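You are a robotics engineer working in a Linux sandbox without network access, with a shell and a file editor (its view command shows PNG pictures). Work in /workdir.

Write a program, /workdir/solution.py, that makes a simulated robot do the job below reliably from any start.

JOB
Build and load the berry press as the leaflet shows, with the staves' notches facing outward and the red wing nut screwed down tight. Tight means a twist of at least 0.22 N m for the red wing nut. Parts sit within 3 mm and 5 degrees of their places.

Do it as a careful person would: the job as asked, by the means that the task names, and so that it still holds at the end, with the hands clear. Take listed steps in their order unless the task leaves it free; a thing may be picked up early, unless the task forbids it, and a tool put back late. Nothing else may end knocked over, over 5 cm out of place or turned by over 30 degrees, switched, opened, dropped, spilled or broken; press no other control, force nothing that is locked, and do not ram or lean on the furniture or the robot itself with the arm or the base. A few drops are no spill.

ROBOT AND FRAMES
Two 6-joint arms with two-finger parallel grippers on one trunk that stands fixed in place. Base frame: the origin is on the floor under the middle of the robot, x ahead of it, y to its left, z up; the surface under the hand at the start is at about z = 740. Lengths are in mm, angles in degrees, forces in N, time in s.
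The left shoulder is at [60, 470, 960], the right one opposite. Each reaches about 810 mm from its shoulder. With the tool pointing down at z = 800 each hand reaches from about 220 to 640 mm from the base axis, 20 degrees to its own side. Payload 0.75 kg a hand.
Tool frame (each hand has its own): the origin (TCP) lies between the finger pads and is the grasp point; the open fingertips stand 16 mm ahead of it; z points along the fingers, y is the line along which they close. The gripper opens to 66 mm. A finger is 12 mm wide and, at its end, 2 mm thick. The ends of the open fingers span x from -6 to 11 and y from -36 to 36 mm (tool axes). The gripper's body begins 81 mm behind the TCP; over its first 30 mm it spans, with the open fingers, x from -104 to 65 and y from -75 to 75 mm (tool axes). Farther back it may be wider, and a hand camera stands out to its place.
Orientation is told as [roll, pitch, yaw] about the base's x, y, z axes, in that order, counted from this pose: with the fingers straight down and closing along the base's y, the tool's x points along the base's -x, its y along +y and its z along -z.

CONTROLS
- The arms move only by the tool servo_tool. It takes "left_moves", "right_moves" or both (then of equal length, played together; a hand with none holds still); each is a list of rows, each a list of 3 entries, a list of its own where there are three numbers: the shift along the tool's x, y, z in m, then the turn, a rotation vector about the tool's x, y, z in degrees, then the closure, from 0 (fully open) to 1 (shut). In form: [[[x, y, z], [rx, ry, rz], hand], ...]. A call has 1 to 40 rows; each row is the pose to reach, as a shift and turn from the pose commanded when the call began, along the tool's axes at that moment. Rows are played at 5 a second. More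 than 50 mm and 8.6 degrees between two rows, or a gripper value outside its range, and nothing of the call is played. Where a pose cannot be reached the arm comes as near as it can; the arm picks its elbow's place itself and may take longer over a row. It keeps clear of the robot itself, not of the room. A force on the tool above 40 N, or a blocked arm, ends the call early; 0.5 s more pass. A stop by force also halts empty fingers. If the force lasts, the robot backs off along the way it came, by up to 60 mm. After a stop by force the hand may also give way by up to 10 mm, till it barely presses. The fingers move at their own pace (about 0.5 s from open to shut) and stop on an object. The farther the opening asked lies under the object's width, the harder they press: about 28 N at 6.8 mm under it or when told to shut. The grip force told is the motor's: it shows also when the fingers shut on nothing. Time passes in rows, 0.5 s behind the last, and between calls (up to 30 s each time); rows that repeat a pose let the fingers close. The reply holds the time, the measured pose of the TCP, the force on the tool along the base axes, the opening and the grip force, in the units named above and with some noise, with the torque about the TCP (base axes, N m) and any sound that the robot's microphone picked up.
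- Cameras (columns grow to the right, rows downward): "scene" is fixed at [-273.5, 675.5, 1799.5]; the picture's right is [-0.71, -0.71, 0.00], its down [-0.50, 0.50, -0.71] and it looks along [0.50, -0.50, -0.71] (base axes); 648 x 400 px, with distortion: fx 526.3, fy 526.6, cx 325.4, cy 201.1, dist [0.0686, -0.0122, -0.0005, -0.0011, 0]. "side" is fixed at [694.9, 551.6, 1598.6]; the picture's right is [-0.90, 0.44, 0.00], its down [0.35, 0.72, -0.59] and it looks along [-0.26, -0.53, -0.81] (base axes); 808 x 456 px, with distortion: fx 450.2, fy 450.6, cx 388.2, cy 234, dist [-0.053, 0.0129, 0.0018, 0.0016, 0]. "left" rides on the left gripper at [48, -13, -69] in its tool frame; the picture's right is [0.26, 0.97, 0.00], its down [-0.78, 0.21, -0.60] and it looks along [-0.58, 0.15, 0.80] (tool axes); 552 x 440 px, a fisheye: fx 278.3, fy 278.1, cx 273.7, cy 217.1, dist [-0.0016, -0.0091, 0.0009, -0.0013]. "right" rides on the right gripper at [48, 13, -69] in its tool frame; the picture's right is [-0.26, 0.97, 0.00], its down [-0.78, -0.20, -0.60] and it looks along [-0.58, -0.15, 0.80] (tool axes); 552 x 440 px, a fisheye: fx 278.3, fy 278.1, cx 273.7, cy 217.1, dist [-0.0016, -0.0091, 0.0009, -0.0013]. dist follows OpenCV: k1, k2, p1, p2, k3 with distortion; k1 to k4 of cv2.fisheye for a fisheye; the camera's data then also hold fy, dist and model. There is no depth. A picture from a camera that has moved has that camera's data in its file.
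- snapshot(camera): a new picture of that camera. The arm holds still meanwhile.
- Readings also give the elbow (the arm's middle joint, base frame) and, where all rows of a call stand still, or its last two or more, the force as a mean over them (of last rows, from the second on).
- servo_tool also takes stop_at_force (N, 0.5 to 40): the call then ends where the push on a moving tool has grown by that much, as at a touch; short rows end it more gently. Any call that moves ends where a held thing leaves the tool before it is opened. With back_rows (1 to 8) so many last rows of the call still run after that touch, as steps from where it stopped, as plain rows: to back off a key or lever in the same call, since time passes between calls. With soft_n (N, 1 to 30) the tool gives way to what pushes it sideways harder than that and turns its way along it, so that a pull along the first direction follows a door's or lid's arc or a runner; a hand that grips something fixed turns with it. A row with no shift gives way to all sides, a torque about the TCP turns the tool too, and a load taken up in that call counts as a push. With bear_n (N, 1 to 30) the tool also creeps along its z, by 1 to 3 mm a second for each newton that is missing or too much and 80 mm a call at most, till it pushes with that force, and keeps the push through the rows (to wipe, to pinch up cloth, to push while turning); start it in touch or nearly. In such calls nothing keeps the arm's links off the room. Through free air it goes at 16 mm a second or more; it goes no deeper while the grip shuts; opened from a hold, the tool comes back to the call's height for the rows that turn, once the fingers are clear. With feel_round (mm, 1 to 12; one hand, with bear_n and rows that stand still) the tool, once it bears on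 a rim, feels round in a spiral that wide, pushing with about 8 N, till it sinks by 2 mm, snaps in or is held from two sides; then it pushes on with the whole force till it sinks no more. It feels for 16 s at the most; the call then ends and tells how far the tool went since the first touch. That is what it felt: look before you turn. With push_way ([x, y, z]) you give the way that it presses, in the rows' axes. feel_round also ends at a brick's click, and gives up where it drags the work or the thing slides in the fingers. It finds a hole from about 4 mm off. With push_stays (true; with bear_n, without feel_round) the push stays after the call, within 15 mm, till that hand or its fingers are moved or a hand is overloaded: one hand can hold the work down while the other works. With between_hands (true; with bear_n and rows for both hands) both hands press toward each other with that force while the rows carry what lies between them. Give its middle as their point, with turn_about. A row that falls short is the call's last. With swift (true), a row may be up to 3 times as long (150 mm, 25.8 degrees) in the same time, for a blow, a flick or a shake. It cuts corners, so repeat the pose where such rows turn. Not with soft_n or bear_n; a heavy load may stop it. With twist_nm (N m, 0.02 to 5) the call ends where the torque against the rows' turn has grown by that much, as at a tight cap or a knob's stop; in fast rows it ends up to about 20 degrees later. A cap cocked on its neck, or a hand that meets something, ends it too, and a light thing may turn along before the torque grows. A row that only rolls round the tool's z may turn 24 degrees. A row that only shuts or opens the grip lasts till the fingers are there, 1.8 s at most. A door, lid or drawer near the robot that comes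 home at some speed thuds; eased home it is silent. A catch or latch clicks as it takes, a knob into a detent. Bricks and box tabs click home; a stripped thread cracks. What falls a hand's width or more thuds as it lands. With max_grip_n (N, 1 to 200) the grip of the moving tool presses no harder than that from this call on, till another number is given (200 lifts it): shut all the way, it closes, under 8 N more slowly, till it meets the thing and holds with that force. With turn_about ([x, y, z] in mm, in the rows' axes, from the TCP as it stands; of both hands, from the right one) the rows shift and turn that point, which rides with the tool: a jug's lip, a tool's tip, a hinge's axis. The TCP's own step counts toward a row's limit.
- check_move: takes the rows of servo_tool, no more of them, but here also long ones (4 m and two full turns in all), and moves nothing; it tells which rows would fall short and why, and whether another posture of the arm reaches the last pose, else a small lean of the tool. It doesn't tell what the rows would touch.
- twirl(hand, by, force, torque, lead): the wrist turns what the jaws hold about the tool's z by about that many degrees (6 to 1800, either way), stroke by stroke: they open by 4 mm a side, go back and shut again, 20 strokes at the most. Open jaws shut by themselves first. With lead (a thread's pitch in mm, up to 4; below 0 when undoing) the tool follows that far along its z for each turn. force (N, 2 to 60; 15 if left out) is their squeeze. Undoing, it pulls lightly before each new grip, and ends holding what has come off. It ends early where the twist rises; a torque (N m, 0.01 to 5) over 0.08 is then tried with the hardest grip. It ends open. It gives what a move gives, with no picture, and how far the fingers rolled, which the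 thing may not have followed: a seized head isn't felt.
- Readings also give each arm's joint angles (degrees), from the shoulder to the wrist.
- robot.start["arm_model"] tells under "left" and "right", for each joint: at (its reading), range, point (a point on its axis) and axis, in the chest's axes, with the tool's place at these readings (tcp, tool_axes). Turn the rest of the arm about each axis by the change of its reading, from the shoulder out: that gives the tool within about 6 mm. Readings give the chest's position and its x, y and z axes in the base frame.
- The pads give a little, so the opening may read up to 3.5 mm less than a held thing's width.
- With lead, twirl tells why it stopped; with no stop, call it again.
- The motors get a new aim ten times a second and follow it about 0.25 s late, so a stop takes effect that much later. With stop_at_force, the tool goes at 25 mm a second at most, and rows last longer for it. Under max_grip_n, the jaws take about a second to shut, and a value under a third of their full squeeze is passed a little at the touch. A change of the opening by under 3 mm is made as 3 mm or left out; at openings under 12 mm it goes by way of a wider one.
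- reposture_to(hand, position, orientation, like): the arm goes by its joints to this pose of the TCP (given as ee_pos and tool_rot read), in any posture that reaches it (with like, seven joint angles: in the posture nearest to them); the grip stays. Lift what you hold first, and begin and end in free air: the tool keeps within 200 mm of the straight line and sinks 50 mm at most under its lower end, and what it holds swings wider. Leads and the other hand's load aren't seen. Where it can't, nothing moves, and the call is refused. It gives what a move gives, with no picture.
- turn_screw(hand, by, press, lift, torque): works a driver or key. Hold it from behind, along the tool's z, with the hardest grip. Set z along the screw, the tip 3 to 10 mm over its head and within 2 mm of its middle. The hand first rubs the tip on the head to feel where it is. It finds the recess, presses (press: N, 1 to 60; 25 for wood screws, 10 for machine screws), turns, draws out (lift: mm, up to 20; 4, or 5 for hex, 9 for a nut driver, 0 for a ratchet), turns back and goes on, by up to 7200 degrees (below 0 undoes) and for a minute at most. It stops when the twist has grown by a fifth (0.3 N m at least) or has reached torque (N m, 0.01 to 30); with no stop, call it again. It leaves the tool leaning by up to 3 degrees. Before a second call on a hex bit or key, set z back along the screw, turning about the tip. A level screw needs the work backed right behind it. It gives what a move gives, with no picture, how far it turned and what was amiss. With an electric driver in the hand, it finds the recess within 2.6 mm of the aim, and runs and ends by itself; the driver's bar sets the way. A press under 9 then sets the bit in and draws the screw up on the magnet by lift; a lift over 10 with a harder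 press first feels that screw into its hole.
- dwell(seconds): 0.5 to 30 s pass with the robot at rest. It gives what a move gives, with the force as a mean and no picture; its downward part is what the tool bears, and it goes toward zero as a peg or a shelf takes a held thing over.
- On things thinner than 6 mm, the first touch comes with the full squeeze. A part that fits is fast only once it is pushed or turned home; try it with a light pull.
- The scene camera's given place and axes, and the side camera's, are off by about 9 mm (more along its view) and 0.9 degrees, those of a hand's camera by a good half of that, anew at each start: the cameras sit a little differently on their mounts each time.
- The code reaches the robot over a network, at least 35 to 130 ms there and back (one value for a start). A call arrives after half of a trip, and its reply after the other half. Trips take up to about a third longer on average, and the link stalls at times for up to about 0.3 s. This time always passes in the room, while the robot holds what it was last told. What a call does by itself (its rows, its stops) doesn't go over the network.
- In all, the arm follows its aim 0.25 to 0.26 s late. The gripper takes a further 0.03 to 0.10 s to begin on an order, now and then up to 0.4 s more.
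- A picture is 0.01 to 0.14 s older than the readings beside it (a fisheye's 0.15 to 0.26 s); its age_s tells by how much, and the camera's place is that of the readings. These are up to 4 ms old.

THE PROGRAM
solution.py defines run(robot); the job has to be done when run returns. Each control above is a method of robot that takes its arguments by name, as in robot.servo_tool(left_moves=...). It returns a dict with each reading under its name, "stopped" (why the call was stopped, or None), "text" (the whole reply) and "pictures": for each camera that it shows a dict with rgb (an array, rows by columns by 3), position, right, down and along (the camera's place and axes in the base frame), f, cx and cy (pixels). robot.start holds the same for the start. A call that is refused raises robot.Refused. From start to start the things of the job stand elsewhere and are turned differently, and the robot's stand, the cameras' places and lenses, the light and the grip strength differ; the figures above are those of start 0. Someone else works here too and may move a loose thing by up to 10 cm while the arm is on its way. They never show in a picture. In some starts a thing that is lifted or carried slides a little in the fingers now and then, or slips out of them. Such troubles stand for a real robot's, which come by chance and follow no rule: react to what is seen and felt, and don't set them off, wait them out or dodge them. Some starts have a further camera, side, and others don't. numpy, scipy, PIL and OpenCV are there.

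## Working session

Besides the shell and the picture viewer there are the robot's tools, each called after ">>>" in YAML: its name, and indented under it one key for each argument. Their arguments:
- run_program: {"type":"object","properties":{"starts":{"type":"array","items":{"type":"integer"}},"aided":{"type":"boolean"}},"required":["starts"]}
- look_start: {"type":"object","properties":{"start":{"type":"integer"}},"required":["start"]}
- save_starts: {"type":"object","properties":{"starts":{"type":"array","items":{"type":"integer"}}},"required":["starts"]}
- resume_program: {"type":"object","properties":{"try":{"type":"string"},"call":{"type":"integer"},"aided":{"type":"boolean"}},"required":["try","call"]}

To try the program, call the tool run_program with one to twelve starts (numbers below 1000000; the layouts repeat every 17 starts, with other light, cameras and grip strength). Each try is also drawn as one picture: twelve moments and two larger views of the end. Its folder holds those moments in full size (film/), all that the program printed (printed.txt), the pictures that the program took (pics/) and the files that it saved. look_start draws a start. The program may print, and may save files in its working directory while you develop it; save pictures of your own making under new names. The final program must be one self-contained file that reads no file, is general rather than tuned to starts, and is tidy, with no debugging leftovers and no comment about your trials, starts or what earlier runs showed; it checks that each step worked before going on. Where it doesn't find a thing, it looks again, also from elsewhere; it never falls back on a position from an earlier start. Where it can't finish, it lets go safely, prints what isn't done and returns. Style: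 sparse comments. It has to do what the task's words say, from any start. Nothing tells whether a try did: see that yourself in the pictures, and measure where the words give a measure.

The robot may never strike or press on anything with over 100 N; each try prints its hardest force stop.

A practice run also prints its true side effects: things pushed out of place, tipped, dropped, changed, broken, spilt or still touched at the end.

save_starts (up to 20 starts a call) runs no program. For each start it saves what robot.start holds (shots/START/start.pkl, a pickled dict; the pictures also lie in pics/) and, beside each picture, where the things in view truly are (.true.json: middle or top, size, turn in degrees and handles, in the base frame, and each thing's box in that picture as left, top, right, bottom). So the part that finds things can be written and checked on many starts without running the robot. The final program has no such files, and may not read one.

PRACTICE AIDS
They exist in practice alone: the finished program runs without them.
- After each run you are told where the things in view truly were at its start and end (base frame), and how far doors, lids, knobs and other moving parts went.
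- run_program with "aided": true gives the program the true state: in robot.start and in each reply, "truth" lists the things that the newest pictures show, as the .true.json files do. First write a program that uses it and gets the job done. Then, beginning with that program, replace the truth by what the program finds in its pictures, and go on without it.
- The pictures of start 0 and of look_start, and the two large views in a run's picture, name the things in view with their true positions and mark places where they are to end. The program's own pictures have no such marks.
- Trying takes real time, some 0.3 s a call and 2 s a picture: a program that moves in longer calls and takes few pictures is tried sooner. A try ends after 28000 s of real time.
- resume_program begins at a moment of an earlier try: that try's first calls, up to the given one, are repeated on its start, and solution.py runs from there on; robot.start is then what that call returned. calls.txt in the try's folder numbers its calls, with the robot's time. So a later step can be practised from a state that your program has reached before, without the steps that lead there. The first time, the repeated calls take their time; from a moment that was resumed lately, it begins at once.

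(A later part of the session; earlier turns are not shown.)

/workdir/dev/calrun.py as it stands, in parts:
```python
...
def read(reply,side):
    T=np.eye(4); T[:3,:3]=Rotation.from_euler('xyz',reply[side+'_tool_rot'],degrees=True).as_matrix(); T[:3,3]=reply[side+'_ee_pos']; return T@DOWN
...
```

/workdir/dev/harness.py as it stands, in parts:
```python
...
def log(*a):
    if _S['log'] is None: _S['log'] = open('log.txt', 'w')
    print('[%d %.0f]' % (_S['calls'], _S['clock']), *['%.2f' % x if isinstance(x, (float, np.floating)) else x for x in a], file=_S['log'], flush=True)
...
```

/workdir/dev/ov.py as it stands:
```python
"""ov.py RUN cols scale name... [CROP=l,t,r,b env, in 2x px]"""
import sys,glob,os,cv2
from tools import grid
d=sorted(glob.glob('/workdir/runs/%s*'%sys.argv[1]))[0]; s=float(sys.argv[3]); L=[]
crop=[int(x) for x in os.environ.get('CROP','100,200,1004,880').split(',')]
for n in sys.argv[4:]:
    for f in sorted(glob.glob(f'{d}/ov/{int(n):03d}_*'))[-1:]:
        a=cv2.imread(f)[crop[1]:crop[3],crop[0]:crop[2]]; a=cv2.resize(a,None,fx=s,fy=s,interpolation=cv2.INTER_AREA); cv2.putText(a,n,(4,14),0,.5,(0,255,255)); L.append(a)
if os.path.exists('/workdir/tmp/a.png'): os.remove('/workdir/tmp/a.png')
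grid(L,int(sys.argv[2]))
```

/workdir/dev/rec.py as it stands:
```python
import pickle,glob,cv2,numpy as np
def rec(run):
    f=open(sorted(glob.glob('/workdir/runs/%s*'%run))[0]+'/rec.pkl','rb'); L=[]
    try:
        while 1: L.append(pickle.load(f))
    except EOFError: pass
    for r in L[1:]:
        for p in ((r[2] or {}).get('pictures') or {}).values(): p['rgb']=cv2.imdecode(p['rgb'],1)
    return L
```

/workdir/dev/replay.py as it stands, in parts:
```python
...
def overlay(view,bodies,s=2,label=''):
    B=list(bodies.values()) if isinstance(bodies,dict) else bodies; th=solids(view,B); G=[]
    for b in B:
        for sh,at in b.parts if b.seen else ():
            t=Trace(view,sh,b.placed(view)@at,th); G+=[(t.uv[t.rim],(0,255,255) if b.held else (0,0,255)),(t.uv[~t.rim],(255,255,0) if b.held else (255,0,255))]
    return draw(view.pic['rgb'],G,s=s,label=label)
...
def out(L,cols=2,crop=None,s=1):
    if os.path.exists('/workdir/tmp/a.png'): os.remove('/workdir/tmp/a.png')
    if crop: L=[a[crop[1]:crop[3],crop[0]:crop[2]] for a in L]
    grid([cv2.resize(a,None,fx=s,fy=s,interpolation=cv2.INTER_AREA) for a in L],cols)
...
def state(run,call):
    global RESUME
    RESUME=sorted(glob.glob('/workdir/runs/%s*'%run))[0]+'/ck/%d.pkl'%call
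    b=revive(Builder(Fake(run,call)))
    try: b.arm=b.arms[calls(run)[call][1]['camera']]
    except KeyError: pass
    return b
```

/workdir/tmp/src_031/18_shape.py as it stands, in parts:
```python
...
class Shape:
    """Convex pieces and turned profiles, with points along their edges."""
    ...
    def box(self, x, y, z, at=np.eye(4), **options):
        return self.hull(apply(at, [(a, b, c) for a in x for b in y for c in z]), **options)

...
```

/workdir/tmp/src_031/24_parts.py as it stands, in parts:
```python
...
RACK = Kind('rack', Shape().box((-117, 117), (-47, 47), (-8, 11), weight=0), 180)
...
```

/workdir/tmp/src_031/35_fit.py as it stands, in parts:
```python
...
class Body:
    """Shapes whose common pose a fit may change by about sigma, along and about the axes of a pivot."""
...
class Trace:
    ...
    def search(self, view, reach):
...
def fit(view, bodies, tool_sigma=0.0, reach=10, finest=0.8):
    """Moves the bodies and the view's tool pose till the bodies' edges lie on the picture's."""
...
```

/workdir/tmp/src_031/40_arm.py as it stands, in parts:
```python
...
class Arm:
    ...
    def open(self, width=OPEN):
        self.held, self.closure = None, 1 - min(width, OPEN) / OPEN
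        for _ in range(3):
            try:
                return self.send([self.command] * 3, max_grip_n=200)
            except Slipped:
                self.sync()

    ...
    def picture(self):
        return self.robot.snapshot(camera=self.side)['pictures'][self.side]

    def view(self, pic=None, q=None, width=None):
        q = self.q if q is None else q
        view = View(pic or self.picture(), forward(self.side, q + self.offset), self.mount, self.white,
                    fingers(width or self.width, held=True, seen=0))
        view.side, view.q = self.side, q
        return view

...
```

```bash
cd /workdir/dev && CROP=250,300,950,880 python3 ov.py 031_start73 2 0.9 244 225; cd ..; W=150 ./lg 031_start73 'mount|base' | head; W=130 ./lg 031_start78 . | awk -F'[[ ]' '$2>=705 && $2<=890' | grep -v 'arrived\|settled\|plan' | head -90
```

```text
[17 19] left mount [5.6 3.3 -4.9 0 -0.2 -0.1] [np.float64(0.86), np.float64(0.86), np.float64(0.86)]
[30 32] right mount [-10.3 0.7 4.1 0.1 0.1 0] [np.float64(0.88), np.float64(0.88), np.float64(0.88)]
[30 32] base [381.8 162.5 740 0 0 -93.6] {'left': array([0.2, 0.2, -0.3, 0.7, -0.6, -0.8]), 'right': array([0.4, 0.2, -0.3, -1.1, -2.1, 1])}
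[40 57] base [382.4 163.4 740 0 0 -93.6] {'left': array([0.1, 0.2, -0.2, 1 , -0.7, -0.9]), 'right': array([0.6, 0.4, -0.1, -1.3, -2.8, 1.1])}
[40 57] base at [382.4 163.4 740 0 0 -93.6] awkward 7.00 shift None None
[40 57] MARK draw_base real 207
[926 1452] STOPPED stopped in row 20 (left hand): the torque grew by the amount asked; the commanded pose is now the measured one
[938 1469] STOPPED stopped in row 10 (left hand): the torque grew by the amount asked; the commanded pose is now the measured one
[707 1152] PLACED block score 0.69 [-0.4 0.2 1.6 0.8 0.9]
[707 1152] mate block score 0.74 [0.9 -1.4 0 0 0.6] 
[707 1152] seated block score 0.67 [0.1 0.4 0 0 0.6] 
[707 1152] MARK block real 1477
[707 1152] move right 6 lean 35 [506.8 -228.8 740] [359.6 89.1 901.7] True
[710 1161] sight plate score 0.54 merit 0.53 [-3.3 0.3 0 0 0 0] [1.5 0 0.6 -0.2 -0.1 0]
[713 1166] gripped 31.30 31.60 33.10 [-1.2 0.8 0.4 0.1 0.2 0.1]
[716 1173] grip 0.54 0.62 [1 -0.2 0.4 0.3 1 -0.1]
[716 1173] aim 0.62 [0.5 -0.2 0.7 -0.1 0 0.1]
[721 1180] grip 0.63 0.63 [-0.1 0 0 0 0.3 0]
[721 1180] aim 0.61 [-0.1 -0.5 -0.1 0.1 -0.1 0]
[721 1180] gate [-0.1 0.5 7.8 0.7 -0.2 0.1]
[722 1182] sunk to 53.30 [1.8 -0.3 -55.2 0.5 -0.4 -0.3] [6.3 9.9 -0.3]
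[724 1184] sunk to 53.30 [-1.3 -0.2 -53.2 0.8 0.2 0] [1.9 1.2 6.5]
[725 1186] sunk to 49 [-1.3 -0.9 -52.2 0.6 0.3 0.1] [-2.4 -4.9 4.6]
[726 1187] sunk to 43 [-1.2 -0.8 -45.3 0.9 0.2 0.1] [-1 -3.7 7.5]
[727 1188] sunk to 30 [-2.2 -2 -43 -0.1 0.3 -0.2] [-2.7 -4.4 15.2]
[727 1188] SNAGGED (2.080770504655615, 1.1240918774068422)
[730 1192] grip 0.22 0.65 [0.4 0.1 0 -0.3 14.6 0.3]
[730 1192] aim 0.64 [0.2 -0.3 0.4 0 -0.1 0]
[730 1192] SNAGGED (1.6135243939759238, 15.73653496128122)
[735 1205] sunk to -2 [-2.6 -2.4 -1.1 0.1 0 -0.5] [-8.9 -10.1 6.8]
[739 1211] move left 2 lean 12 [288.1 -80 740] [359.6 89.1 901.7] True
[743 1224] sight plate score 0.57 merit 0.41 [-2.2 -2.6 0 0 0 0] [-1.2 -0.9 -2.1 0.2 0 0]
[747 1230] gripped 31.50 31.60 32.90 [0.9 -1.4 -0.6 -0.9 -0.1 0]
[750 1236] grip 0.46 0.46 [0.1 0 0.3 0 -0.4 0]
[750 1236] aim 0.61 [-0.2 -1.3 1 0.2 0 0]
[752 1239] grip 0.47 0.47 [0 0 0 0 -0.1 0]
[752 1239] aim 0.63 [0.1 0.2 0.1 -0.1 0.1 0]
[752 1239] gate [0 0.2 -0.9 0.3 0.2 -0.1]
[753 1241] sunk to 53.30 [-0.3 0.6 -61.5 0.4 0.4 -0.1] [3 -3 1.5]
[754 1242] sunk to 53.30 [-0.2 0.8 -60 0.5 0.4 0] [1.3 -1.8 2.5]
[756 1244] sunk to 53.30 [0.2 -0.8 -56.2 0.3 0.4 -0.1] [0.8 -1.6 1.7]
[758 1247] sunk to 53.30 [0.2 0.8 -54.3 0.6 0.4 -0.1] [1.7 -2.8 2.5]
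[759 1248] sunk to 49 [0.2 0.6 -50.7 0.7 0.5 -0.1] [0.5 -1.7 1.8]
[760 1249] sunk to 43 [0.4 0.2 -41.3 0.7 0.5 0] [0.9 -1.7 3.2]
[761 1251] sunk to 30 [0.2 1 -30.7 0.7 0.4 0] [0.5 -1.2 2.7]
[762 1253] sunk to -2.00 [-0.1 1.1 -2.3 1.1 0.7 0.2] [-2.9 3 7.8]
[763 1255] sunk to -2.00 [-0.2 1.2 -2.2 1.1 0.7 0.2] [-2.6 3.6 12.8]
[768 1260] PLACED plate score 0.59 [0 0.1 1.1 0.5 0]
[768 1260] seated plate score 0.59 [0 0.1 1.1 0.5 0] 
[768 1260] MARK plate real 1608
[768 1260] move right 5 lean 35 [344.3 -502.6 740] [359.6 89.1 935] True
[771 1269] sight wing nut score 0.67 merit 0.59 [0 4 0 0 0 -0.3] [1.7 -0.5 -2.4 0.1 0.1 0]
[776 1276] gripped 33.60 33.20 33.00 [-1.1 0.4 0.7 0.1 -0.2 -0.3]
[779 1284] grip 0.56 0.56 [-0.7 -0.1 -0.1 -0.2 0.4 0.2]
[779 1284] aim 0.54 [0 -0.3 0 -0.2 0 -0.3]
[784 1292] grip 0.56 0.56 [0 0 -0.4 -0.1 0.1 0]
[784 1292] aim 0.55 [-0.1 0.3 -0.3 -0.2 -0.1 -0.1]
[784 1292] gate [-0.3 -0.7 4.1 0.4 -0.2 0.2]
[785 1294] sunk to 20.00 [-0.8 -1.2 -20.1 0.5 -0.1 0.3] [-7.2 -16.4 -3.4]
[786 1296] sunk to 11 [-2.5 -2.6 -18.8 0 0.5 0.5] [-4 -8.1 6.2]
[786 1296] SNAGGED (1.5855573118659763, 0.7733622661908829)
[789 1300] grip 0.51 0.56 [-0.3 0 0.2 -0.1 -6.7 1.1]
[789 1300] aim 0.55 [0.2 -0.5 0.3 -0.1 0.1 -0.2]
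[794 1307] grip 0.58 0.57 [-0.1 0 0.3 0 -0.1 0]
[794 1307] aim 0.54 [-0.3 0.5 0 0 0 -0.1]
[794 1307] gate [0.5 -0.9 6.4 0.9 -0.6 0.2]
[795 1310] sunk to 20.00 [-0.4 -0.9 -20.3 0.9 -0.6 0.3] [-5.8 -15.3 -1.2]
[796 1311] sunk to 11 [-2.3 -2.2 -18.3 0.5 -0.3 0.5] [-2.5 -2.9 8.5]
[796 1311] SNAGGED (1.0065846601445803, 6.33148080085841)
[799 1314] grip 0.39 0.50 [-1.1 0.2 -0.3 -0.2 -3.9 2.3]
[799 1314] aim 0.52 [0.4 0.4 0.5 -0.1 0 -0.1]
[804 1321] grip 0.52 0.53 [-0.2 -0.1 0 0.1 -0.1 0.1]
[804 1321] aim 0.53 [-0.3 0.2 0 -0.1 -0.2 0]
[804 1321] gate [-0.3 -0.2 2.8 0.4 0 0.2]
[805 1324] sunk to 20.00 [-0.7 -0.4 -26.1 0.1 0.2 0.4] [-3.7 -11.7 1.1]
[807 1327] sunk to 20.00 [-0.6 -1 -26.1 0.3 0.1 -0.1] [-0.6 0.6 5.3]
[809 1329] sunk to 20.00 [-0.4 -1.6 -26 0.1 -0.1 -0.1] [0.1 -2.5 5.1]
[812 1333] sunk to 20.00 [-2.6 -0.6 -24 0.3 -0.4 0.4] [-1.3 -4.4 2.9]
[817 1339] sunk to 11 [-3.9 -1.8 -15.7 -0.1 -2.4 0.2] [3.1 5.5 4.1]
[818 1340] sunk to 1 [-4.3 -2.4 -13.3 -0.3 -1.7 0.5] [-2.3 -2.4 14.3]
[819 1341] sunk to 1 [-5.1 -3.3 -13.3 -0.8 -1.3 0.8] [-4.9 -7 15.8]
[819 1341] SNAGGED (1.0372908405692547, 10.831531471618105)
[822 1346] grip 0.53 0.54 [0.3 0.1 0.1 -0.1 0.4 0.9]
[822 1346] aim 0.51 [0.4 -0.3 0.1 0.1 0 0]
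[828 1354] grip 0.52 0.56 [1.1 -0.1 0.6 -1.3 -6.3 -0.1]
[828 1354] aim 0.55 [-0.3 0.6 -0.1 0 -0.1 0]
[828 1354] SNAGGED (3.397638856606346, 16.79329743087916)
[833 1369] sunk to -2 [-4 -3.7 -2.9 -0.5 0 0.7] [-9 -10.7 8]
[834 1371] sunk to -2 [-4.3 -4.2 -2.8 -0.3 -0.2 0.9] [-3.6 -5.4 13.1]
[838 1376] move left 22 lean 24 [296.4 -100 740] [359.6 89.1 935] True
[841 1386] sight wing nut score 0.66 merit 0.60 [4.1 3.3 0 0 0 9.3] [-1.8 -1.5 -3 0.2 -0.2 -0.1]
[846 1394] gripped 33.60 33.20 33.10 [0 -0.4 1.8 -0.1 -0.2 0]
[849 1400] grip 0.63 0.63 [-0.7 0.1 0.4 0 0.2 -0.1]
[849 1400] aim 0.58 [0.3 -0.1 0.8 -0.2 0.1 0]
[856 1409] grip 0.62 0.62 [-0.1 0 0.1 0 0.1 0]
[856 1409] aim 0.58 [0 0 -0.2 0.1 0.1 -0.1]
[856 1409] gate [0.7 -0.7 -0.3 -0.1 0 0.2]
[857 1411] sunk to 20.00 [-0.4 -0.8 -25.7 0 0.4 0.1] [0.7 -1.1 2]
```

View /workdir/tmp/a.png

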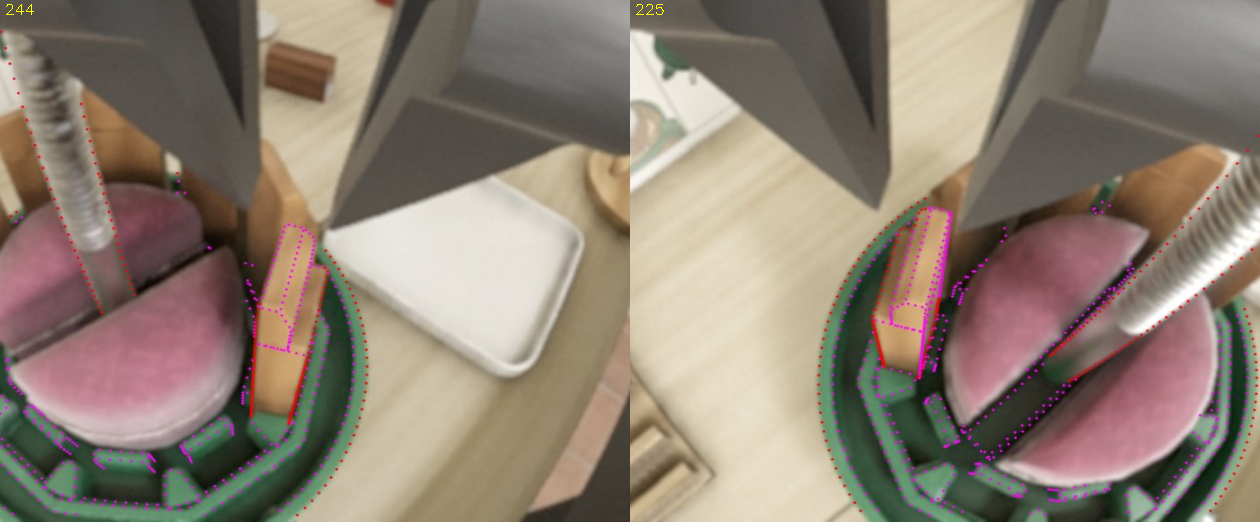

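```bash
cd /workdir/dev && cat > sn.py <<'EOF'
"""sn.py RUN...: snags by kind, arm and lean"""
import sys,glob,re,collections,numpy as np
R=collections.defaultdict(list)
for d in sorted(sum((glob.glob('/workdir/runs/%s*'%r) for r in sys.argv[1:]),[])):
    L=open(d+'/log.txt').read()
    for seg in re.split(r'\n(?=\[\d+ \d+\] move )',L)[1:]:
        m=re.match(r'\[\d+ \d+\] move (\w+) (\d+) lean (\d+) \[(.*?)\] \[(.*?)\] (\w+)',seg); k=re.search(r'sight ([a-z ]+) score',seg)
        if not m or not k or m[6]!='True' or 'gate' not in seg: continue
        g=np.array(m[5].split(),float); D=np.hypot(g[0]-60,g[1]-(470 if m[1]=='left' else -470))
        R[k[1],m[1],min(int(int(m[3])/11+.4),4)*11].append((seg.count('SNAGGED'),D))
for k,v in sorted(R.items()):
    if k[0] in('plate','wing nut','half board','block'): print(*k,len(v),'snags',sum(s for s,_ in v),' '.join('%d@%d'%x for x in sorted(v,key=lambda x:x[1]) if x[0] or k[1]=='right'))
    else: print(*k,len(v),'snags',sum(s for s,_ in v))
EOF
python3 sn.py 026 027 028 031
```

```text
block left 0 27 snags 0 
block left 11 6 snags 0 
block left 22 1 snags 0 
block left 33 3 snags 0 
block left 44 1 snags 0 
block right 11 6 snags 0 0@539 0@540 0@542 0@544 0@551 0@582
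block right 22 5 snags 1 0@610 0@612 0@621 0@622 1@638
block right 33 1 snags 0 0@668
block right 44 5 snags 0 0@594 0@652 0@686 0@688 0@688
half board left 11 39 snags 21 1@457 1@469 3@478 2@511 2@511 2@512 2@513 2@514 3@514 1@514 2@514
half board left 22 8 snags 3 1@465 2@513
half board right 11 4 snags 1 0@546 0@548 1@549 0@550
half board right 22 16 snags 15 0@560 2@573 2@573 2@573 0@574 2@578 2@578 0@578 0@580 0@586 0@587 1@617 0@617 0@617 0@623 4@624
half board right 33 3 snags 4 1@653 2@653 1@653
hoop left 0 40 snags 0
hoop right 0 3 snags 0
hoop right 11 1 snags 0
plate left 0 7 snags 0 
plate left 11 3 snags 0 
plate right 11 4 snags 0 0@561 0@562 0@562 0@563
plate right 22 2 snags 0 0@572 0@602
plate right 33 4 snags 2 0@631 0@633 2@634 0@645
plate right 44 5 snags 2 0@658 2@664 0@692 0@695 0@696
pulp bag left 11 19 snags 0
pulp bag left 22 24 snags 0
pulp bag left 33 9 snags 0
pulp bag right 22 18 snags 0
pulp bag right 33 16 snags 1
pulp bag right 44 1 snags 0
stave left 0 219 snags 2
stave left 11 57 snags 4
stave left 22 5 snags 0
stave left 33 2 snags 0
stave left 44 1 snags 1
wing nut left 0 7 snags 0 
wing nut left 22 3 snags 1 1@484
wing nut right 11 3 snags 0 0@561 0@562 0@572
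wing nut right 22 3 snags 0 0@562 0@563 0@602
wing nut right 33 5 snags 5 0@631 1@633 4@634 0@645 0@658
wing nut right 44 3 snags 0 0@692 0@695 0@696
```

```bash
cd /workdir/dev && cat > rk.py <<'EOF'
from replay import *
import replay
def rack(L,a,b,c,d,h):
    s=Shape('steel').box((-L,L),(-d,d),(-8,0),step=3)
    for g in (-1,1):
        s.box((-L,L),(g*a,g*b),(0,h),step=3).box((-L,L),(g*c,g*d),(0,h),step=3)
    return s
V=[]
for run,cs in (('031_start72',(376,398,420,464,507,509)),):
    for c in cs:
        b=state(run,c); V.append((b,b.arm.picture()))
def score(p,show=False):
    sh=rack(*p); S=[]; L=[]
    for b,pic in V:
        v=b.arm.view(pic); R=[f for f in b.fixtures if f.kind is RACK][0]; body=Body(sh,R.T,(8,8,0,0,0,2))
        fit(v,[body],(0,0,3,.3,.3,0),10); S.append(body.score)
        if show: L.append(overlay(v,[body],2)); print(body.d)
    if show: out([a[400:880,200:900] for a in L],3,None,.62)
    return np.mean(S)
p=np.array([112,16,21.5,38.5,44,10.]); best=score(p)
for it in range(2):
  for i in range(6):
    for d in ((4,-4,2,-2) if i==0 else (1,-1,.5,-.5)):
        q=p.copy(); q[i]+=d; s=score(q)
        if s>best: p,best=q,s
  print(p,best)
score(p,True)
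EOF
timeout 550 python3 rk.py
```

```text
[116.   16.   22.5  38.5  44.   10. ] 0.34284301409213236
[116.   16.   22.5  38.5  44.   10. ] 0.34284301409213236
[-2.9  1.5 -0.  -0.   0.  -0.6]
[-2.8  1.2 -0.  -0.   0.  -0.3]
[-4.5  2.5 -0.   0.   0.  -0.9]
[-1.7  2.2 -0.  -0.   0.  -0.7]
[-0.  -0.9  0.  -0.   0.  -0.1]
[-2.2  1.1 -0.   0.   0.  -0. ]
```

View /workdir/tmp/a.png

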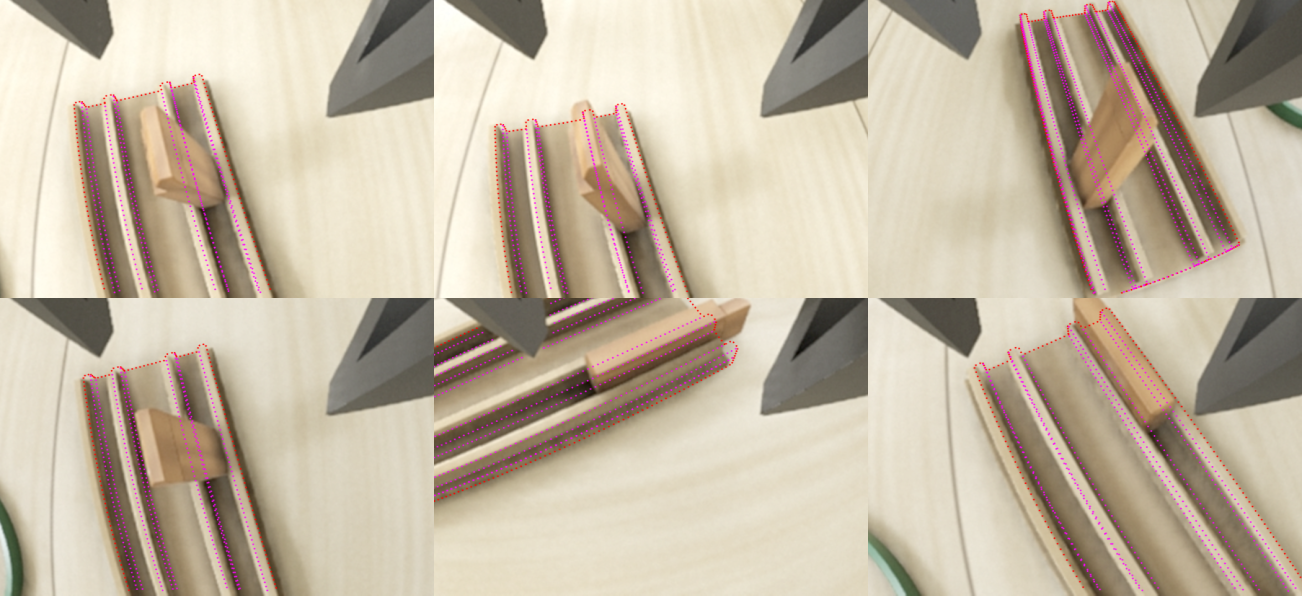

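```bash
cd /workdir && ls && wc -l src/*.py
```

```text
build.py
dev
lg
pics
runs
shots
solution.py
src
start0
tmp
    91 src/10_geom.py
    37 src/15_kin.py
   137 src/18_shape.py
    41 src/20_shapes.py
    27 src/22_base.py
    80 src/24_parts.py
    41 src/30_view.py
    31 src/32_colours.py
   161 src/35_fit.py
   131 src/37_find.py
    44 src/38_calib.py
   190 src/40_arm.py
   171 src/45_plan.py
   319 src/50_bench.py
   169 src/55_planner.py
   252 src/60_hands.py
   222 src/70_job.py
  2144 total
```

```bash
cd /workdir && cat src/10_geom.py src/18_shape.py src/20_shapes.py src/22_base.py src/24_parts.py
```

```text
from collections import Counter
from copy import copy
from functools import lru_cache, partial
from itertools import islice, product

import numpy as np
import cv2
from scipy.ndimage import maximum_filter1d
from scipy.optimize import least_squares
from scipy.spatial import ConvexHull, cKDTree
from scipy.spatial.transform import Rotation

TABLE = 740.0
EX, EY, EZ = np.eye(3)


# ---------------------------------------------------------------- geometry

def unit(v):
    v = np.asarray(v, float)
    return v / (np.linalg.norm(v, axis=-1, keepdims=True) + 1e-12)


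def norm(v):
    return float(np.linalg.norm(v))


def wrap(a, period=360.0):
    return (a + period / 2) % period - period / 2


def heading(v):
    return float(np.degrees(np.arctan2(v[1], v[0])))


def polar(angle, r=1.0, z=0.0):
    return np.array([r * np.cos(np.radians(angle)), r * np.sin(np.radians(angle)), z])


def pose(x=0.0, y=0.0, z=0.0, yaw=0.0):
    T = turn(EZ * yaw)
    T[:3, 3] = x, y, z
    return T


def turn(rotvec):
    T = np.eye(4)
    T[:3, :3] = cv2.Rodrigues(np.radians(rotvec))[0]
    return T


def motion(d):
    """Pose from a shift (mm) and a rotation vector (degrees)."""
    T = turn(d[3:])
    T[:3, 3] = d[:3]
    return T


def offset(T):
    return np.r_[T[:3, 3], Rotation.from_matrix(T[:3, :3]).as_rotvec(degrees=True)]


def inv(T):
    M = np.eye(4)
    M[:3, :3] = T[:3, :3].T
    M[:3, 3] = -T[:3, :3].T @ T[:3, 3]
    return M


def apply(T, P):
    return np.asarray(P, float) @ T[:3, :3].T + T[:3, 3]


def shifted(T, d):
    M = T.copy()
    M[:3, 3] += d
    return M


def yaw_of(T):
    return heading(T[:3, 0])


def lean_of(T):
    return float(np.degrees(np.arccos(np.clip(T[2, 2], -1, 1))))


def gap(A, B):
    """Distance and angle between two poses."""
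    d = offset(inv(A) @ B)
    return norm(d[:3]), norm(d[3:])


# ---------------------------------------------------------------- shapes

class Shape:
    """Convex pieces and turned profiles, with points along their edges."""

    def __init__(self, colour=None):
        self.colour, self.cover = colour, self
        self.edges = np.zeros((0, 14))
        self.hulls, self.cones, self.corners, self.faces, self.skins = [], [], [], [], {}

    def add_edges(self, P, T, Na, Nb, crease, weight):
        n = len(P)
        cols = [np.broadcast_to(c, (n, 3)) for c in (P, T, Na, Nb)]
        self.edges = np.vstack([self.edges, np.c_[(*cols, np.full(n, crease), np.full(n, weight))]])

    def hull(self, points, step=4.0, weight=1.0, sharp=20.0, keep=None):
        points = np.asarray(points, float)
        h = ConvexHull(points)
        self.hulls.append(h.equations[np.unique(h.equations.round(4), axis=0, return_index=True)[1]])
        self.corners.append(points[h.vertices])
        self.faces.extend(points[h.simplices])
        for i, tri in enumerate(h.simplices if weight else []):
            for k, j in enumerate(h.neighbors[i]):
                na, nb = h.equations[i, :3], h.equations[j, :3]
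                if j < i or na @ nb > 0.9999:
                    continue
                a, b = points[np.delete(tri, k)]
                n = int(norm(b - a) / step + 0.7)
                if n and (keep is None or keep(a, b)):
                    P = a + np.outer((np.arange(n) + 0.5) / n, b - a)
                    self.add_edges(P, unit(b - a), na, nb, na @ nb < np.cos(np.radians(sharp)), weight)
        return self

    def box(self, x, y, z, at=np.eye(4), **options):
        return self.hull(apply(at, [(a, b, c) for a in x for b in y for c in z]), **options)

    def prism(self, section, x, at=np.eye(4), **options):
        """A section in y and z, drawn out along x."""
        return self.hull(apply(at, [(a, b, c) for a in x for b, c in section]), **options)

    def lathe(self, profile, centre=(0.0, 0.0), step=4.0, weight=1.0, sharp=20.0, hide=()):
        """A closed profile of (r, z), counterclockwise, turned about an upright axis."""
        prof = np.asarray(profile, float)
        side = unit(np.roll(prof, -1, 0) - prof)
        normals = np.c_[side[:, 1], -side[:, 0]]
        for i, (r, z) in enumerate(prof):
            nxt = prof[(i + 1) % len(prof)]
            if max(r, nxt[0]) > 0:
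                self.cones.append([*centre, r, z, *nxt, *normals[i], step, weight])
            if r > 0:
                n = int(2 * np.pi * r / step) + 6
                a = (np.arange(n) + 0.37 * i) * 2 * np.pi / n
                out = np.c_[np.cos(a), np.sin(a), 0 * a]
                P = out * r + [*centre, z]
                na, nb = (out * m[0] + EZ * m[1] for m in (normals[i - 1], normals[i]))
                self.corners.append(P[::max(1, n // 16)])
                if weight and i not in hide:
                    crease = normals[i - 1] @ normals[i] < np.cos(np.radians(sharp))
                    self.add_edges(P, np.cross(EZ, out), na, nb, crease, weight)
        return self

    def outline(self, eye):
        """Edge points that face the eye: place, direction, outward normal (0 at creases), weight."""
        E = self.edges
        to_eye = unit(eye - E[:, :3])
        fa, fb = (E[:, 6:9] * to_eye).sum(1), (E[:, 9:12] * to_eye).sum(1)
        rim = fa * fb < 0
        ok = rim | ((E[:, 12] > 0) & (np.minimum(fa, fb) > 0))
        rows = [np.c_[E[:, :6], unit(E[:, 6:9] + E[:, 9:12]) * rim[:, None], E[:, 13]][ok]]
        for cx, cy, r0, z0, r1, z1, a, b, step, weight in self.cones:
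            e = eye - [cx, cy, 0]
            c = (r0 - b * (e[2] - z0) / a) / np.hypot(e[0], e[1] + 1e-9) if a > 0.3 and weight else 2
            n = int(np.hypot(r1 - r0, z1 - z0) / step + 0.5)
            for s in (-1, 1) if abs(c) < 1 and n else ():
                out = polar(heading(e) + s * np.degrees(np.arccos(c)))
                p0, p1 = out * r0 + [cx, cy, z0], out * r1 + [cx, cy, z1]
                P = p0 + np.outer((np.arange(n) + 0.5) / n, p1 - p0)
                rows.append(np.c_[P, np.tile(np.r_[unit(p1 - p0), out * a + EZ * b, weight], (n, 1))])
        return np.vstack(rows)

    def hides(self, eye, P, slack=0.5):
        """Which of the points lie behind this shape as seen from the eye."""
        hidden = np.zeros(len(P), bool)
        D = P - eye
        length = np.linalg.norm(D, axis=1)
        D = D / length[:, None]
        mid, size = self.ball()
        along = D @ (mid - eye)
        near = np.flatnonzero((norm(mid - eye) ** 2 - along ** 2 < size ** 2) & (length > along - size))
        D, end, hit = D[near], length[near] - slack, hidden[near]
        with np.errstate(divide='ignore', invalid='ignore'):
            for planes in self.hulls if len(near) else ():
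                rate = D @ planes[:, :3].T
                t = -(planes[:, :3] @ eye + planes[:, 3] + 0.05) / rate
                enter, leave = np.where(rate < 0, t, 0).max(1), np.where(rate >= 0, t, 1e9).min(1)
                hit |= enter < np.minimum(leave, end)
            for cx, cy, r0, z0, r1, z1, a, b, _, _ in self.cones if len(near) else ():
                e = eye - [cx, cy, 0]
                if abs(a) < 1e-6:
                    roots = [(z0 - e[2]) / D[:, 2]]
                else:
                    k, m = r0 - b * (e[2] - z0) / a, -b * D[:, 2] / a
                    A, B = (D[:, :2] ** 2).sum(1) - m * m, D[:, :2] @ e[:2] - k * m
                    root = np.sqrt(B * B - A * (e[:2] @ e[:2] - k * k) - 1e-3)
                    roots = [(-B - root) / A, (-B + root) / A]
                for t in roots:
                    X = e + D * t[:, None]
                    s = (np.hypot(X[:, 0], X[:, 1]) - r0) / (r1 - r0) if abs(a) < 1e-6 else (X[:, 2] - z0) / (z1 - z0)
                    hit |= (t > 0) & (t < end - slack) & (s >= 0) & (s <= 1)
        hidden[near] = hit
        return hidden

    def ball(self):
        if not hasattr(self, 'points'):
            self.points = np.vstack(self.corners)
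            self.middle = (self.points.min(0) + self.points.max(0)) / 2
            self.size = np.linalg.norm(self.points - self.middle, axis=1).max() + 2
        return self.middle, self.size

    def skin(self, step):
        """Points all over the surface, about a step apart."""
        if step not in self.skins:
            P = []
            for a, b, c in self.faces:
                n = int(max(norm(a - b), norm(b - c), norm(c - a)) / step * 1.5) + 1
                u, v = np.triu_indices(n + 1)
                P.append(a + np.outer(u, b - c) / n + np.outer(v, c - a) / n)
            for cx, cy, r0, z0, r1, z1, *_ in self.cones:
                for r, z in np.linspace((r0, z0), (r1, z1), int(np.hypot(r1 - r0, z1 - z0) / step) + 2):
                    a = np.linspace(0, 2 * np.pi, int(2 * np.pi * r / step) + 2)
                    P.append(np.c_[cx + r * np.cos(a), cy + r * np.sin(a), z + 0 * a])
            P = np.vstack(P)
            P = P[np.argsort(-np.linalg.norm(P - self.ball()[0], axis=1))]
            self.skins[step] = P[np.unique(np.floor(P / step), axis=0, return_index=True)[1]]
        return self.skins[step]


def finger_shape(side):
    def points(rows):
        return [(x, side * y, z) for x, y, z in rows]
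    blade = [(8.8, 0, 16), (-0.9, 0, 16), (8.8, 2.1, 16), (-0.9, 2.1, 16),
             (20.2, 5.7, -42), (20.2, 27.8, -42), (-25.8, 6.9, -54), (-25.8, 26, -54)]
    shape = Shape('dark').hull(points(blade), step=1.5, sharp=120, keep=lambda a, b: max(a[2], b[2]) > 0)
    swollen = [(x + np.sign(x - 4), y + (1 if i % 2 * (i > 3) or i in (2, 3) else -1), z + 1) for i, (x, y, z) in enumerate(blade)]
    shape.cover = Shape().hull(points(swollen), weight=0)
    knuckle = [(21, -41), (26, -46), (28, -54), (25, -61), (20, -80), (-26, -80), (-27, -52)]
    shape.cover.hull(points([(x, y, z) for x, z in knuckle for y in (4.5, 29)]), weight=0)
    return shape


FINGERS = {side: finger_shape(side) for side in (-1, 1)}


def fingers(width, **options):
    return [Body(FINGERS[side], pose(y=side * width / 2), **options) for side in (-1, 1)]


def hand_shape(side):
    body = Shape().box((-26, 26), (-76, 76), (-112, -76), weight=0).box((-104, -20), (-24, 24), (-140, -92), weight=0)
    return body.box((25, 68), (side * 3, side * 25), (-95, -66), weight=0).box((-35, 35), (-35, 35), (-235, -110), weight=0)


HANDS = {'left': hand_shape(-1), 'right': hand_shape(1)}


@lru_cache(None)
def hand_cloud(side, width):
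    """Points on the gripper's body and its fingers, in the tool's frame; a narrow gap between the fingers counts as solid."""
    clouds = [HANDS[side].skin(7)]
    for way, finger in FINGERS.items():
        tip, rest = finger.skin(2), finger.cover.skin(5)
        points = np.vstack([tip[tip[:, 2] > -25], rest[rest[:, 2] <= -25]])
        clouds.append(points + EY * way * width / 2)
    if width < 26:
        clouds.append(points[::3] * [1, 0, 1])
    return np.vstack(clouds)


def base_shape():
    s = Shape('green').lathe([(0, 39.7), (91.6, 39.7), (93.5, 46), (97, 62), (91.5, 62), (91.5, FLOOR), (0, FLOOR)], hide=(5,), sharp=40)
    top, slant = 67.3, np.tan(np.radians(18))
    for k in range(10):
        at = pose(yaw=18 + 36 * k)
        wall = [(77.3, FLOOR), (77.3, top), (72.1, top), (70.2, 64.6), (70.2, FLOOR)]
        s.hull(apply(at, [(r, side * r * slant, z) for side in (-1, 1) for r, z in wall]), sharp=35,
               keep=lambda a, b: min(a[2], b[2]) > 60 and norm(a - b) > 20)
        lip = [(50.6, FLOOR), (50.6, top), (54.2, top), (55.2, 65.5), (55.2, FLOOR)]
        s.hull(apply(at, [(r, y, z) for y in (-10, 10) for r, z in lip]), sharp=35, keep=lambda a, b: max(a[2], b[2]) > 60)
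        wedge = [(59, 3.2, FLOOR), (59, 3.2, 64), (59.6, 2.2, top), (73.4, 7.9, FLOOR), (73.4, 7.9, 64), (73.4, 6.7, top)]
        s.hull(apply(pose(yaw=36 * k), [(r, side * y, z) for side in (-1, 1) for r, y, z in wedge]), sharp=35,
               keep=lambda a, b: min(a[2], b[2]) > 66)
    s.prism([(-9.1, FLOOR), (9.1, FLOOR), (6.4, 57.4), (-6.4, 57.4)], (-46, 46))
    leg = [(105.7, 10, 2.5), (88, 10, 2.5), (76.6, 12.8, 39.7), (50, 12.8, 39.7)]
    for a in (90, 210, 330):
        s.hull(apply(pose(yaw=a), [(r, side * y, z) for side in (-1, 1) for r, y, z in leg]), keep=lambda a, b: min(a[2], b[2]) < 30)
    return s


FLOOR, SPINDLE_TOP = 50.0, 216.0
BASE = base_shape()
SPINDLE = Shape('steel').lathe([(0, 57), (6.9, 57), (6.9, SPINDLE_TOP - 4), (3.9, SPINDLE_TOP), (0, SPINDLE_TOP)], hide=(1,))
PRESS = [(BASE, np.eye(4)), (SPINDLE, np.eye(4))]
SPOUT = Shape().box((-8, 8), (-127, -85), (15, 50), weight=0)


def arc(r, y, n):
    a = np.degrees(np.arcsin(y / r))
    return [polar(b, r)[:2] for b in np.linspace(a, 180 - a, n)]


def stave_shape():
    trunk = [(a * x, b * y, z) for a in (-1, 1) for b in (-1, 1) for x, y, z in ((13.6, 6.2, 0), (14.5, 7, 5), (14.5, 7, 77.6))]
    tenon = [(14.5, -7, 77.6), (14.5, 1.6, 77.6), (14.5, 1.6, 90), (13.3, -1.8, 95), (13.3, -6.8, 95), (14.5, -7, 90)]
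    s = Shape('oak').hull(trunk, step=2, sharp=40)
    return s.hull([(a * x, y, z) for a in (-1, 1) for x, y, z in tenon], step=2, sharp=40)


def hoop_shape(Ri=67, Ro=73, H=16, L=91.5, lw=10.2, Rc=68.5, zc=7):
    s = Shape('green').lathe([(Rc, 0), (Ro, 0), (Ro, H), (Ri, H), (Ri, zc)], sharp=50)
    for side in (-1, 1):
        s.box((side * (Ro - 1), side * L), (-lw, lw), (0, H), step=2.5)
    return s


def bag_shape():
    rings = ((43.7, 13.2, 0), (48.9, 11.1, 17.6), (47.7, 10.7, 53), (45.4, 12.5, 59.1), (38, 19.5, 62))
    return Shape('berry').hull([(x, y - 29.5, z) for r, flat, z in rings for x, y in arc(r, flat, 17)], step=3, sharp=80)


def board_shape(R=53, H=13.7, ky=28, kr=7.8, kb=5.8, kh=40, y0=0.3, hr=9):
    s = Shape('beech')
    outer, inner = arc(R, y0, 25), arc(hr, y0, 5)
    for k in range(4):
        s.hull([(x, y - 26.5, z) for x, y in outer[6 * k:6 * k + 7] + inner[k:k + 2] for z in (0, H)], step=3, sharp=40,
               keep=lambda a, b: norm(a - b) < 30 or max(a[1], b[1]) < -26)
    return s.lathe([(0, H), (kb, H), (kr, kh), (0, kh)], centre=(0, ky - 26.5), step=2, hide=(1,))


def block_shape():
    return Shape('walnut').box((-11.1, 11.1), (-27.1, 27.1), (0.9, 35.1), step=2.5)


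def plate_shape(R=37.6, t=5.5, rb=15.8, H=19.5, rh=7.6):
    s = Shape('grey').lathe([(rh, t - 0.5), (R, t - 0.5), (R, t), (rb, t), (rb, H), (rh, H)], step=2.5, hide=(0,))
    return s.lathe([(rh, 0), (R - 1, 0), (R - 1, t - 1), (rh, t - 1)], weight=0)


def nut_shape(R=16.6, H=24.8, rh=6.7, L=44.5, t=5.3, z0=5.4, z1=24.4, ze=13.8, xe=33):
    s = Shape('red').lathe([(rh, 0), (R, 0), (R, H), (rh, H)], step=2.5)
    for side in (-1, 1):
        s.hull([(side * x, y, z) for y in (-t, t) for x, z in ((14, z0), (xe, z0), (L, ze), (L, z1), (14, z1))], step=2.5, sharp=50)
    return s


class Kind:
    """A kind of part, or a group of them: shape, the turn after which it looks the same, and its level as supplied."""

    def __init__(self, name, shape, period, level=TABLE, slots=(np.eye(4),)):
        self.name, self.shape, self.period, self.level = name, shape, period, level
        self.parts = [(shape, at) for at in slots]
        corners = np.vstack([apply(at, np.vstack(shape.corners)) for at in slots])
        self.middle = (corners.min(0) + corners.max(0)) / 2
        self.radius = np.linalg.norm(corners - self.middle, axis=1).max()


def toppled(kind, axis):
    """A kind of part as it lies after a quarter turn about an axis."""
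    rest = turn(90 * axis) @ pose(*-kind.middle)
    return Kind(kind.name, kind.shape, 180, TABLE, [shifted(rest, -apply(rest, kind.shape.skin(4))[:, 2].min() * EZ)])


BAG = Kind('pulp bag', bag_shape(), 360, TABLE + 4)
STAVE = Kind('stave', stave_shape(), 360, TABLE + 8)
HOOP = Kind('hoop', hoop_shape(), 180)
BOARD = Kind('half board', board_shape(), 360)
BLOCK = Kind('block', block_shape(), 180)
PLATE = Kind('plate', plate_shape(), 15)
NUT = Kind('wing nut', nut_shape(), 180)
BAG_PAIR = Kind('tray', BAG.shape, 180, BAG.level, [pose(yaw=a) @ pose(y=35) for a in (0, 180)])
STAVE_ROWS = Kind('rack', STAVE.shape, 360, STAVE.level, [pose(x, y) for y in (30, -30) for x in range(-88, 89, 44)])
LYING = {kind: [toppled(kind, axis) for axis in (EX, EY)] for kind in (STAVE, BLOCK)}
RACK = Kind('rack', Shape().box((-117, 117), (-47, 47), (-8, 11), weight=0), 180)
TRAY = Kind('tray', Shape().box((-68, 68), (-77, 77), (-4, 12), weight=0), 180)
```

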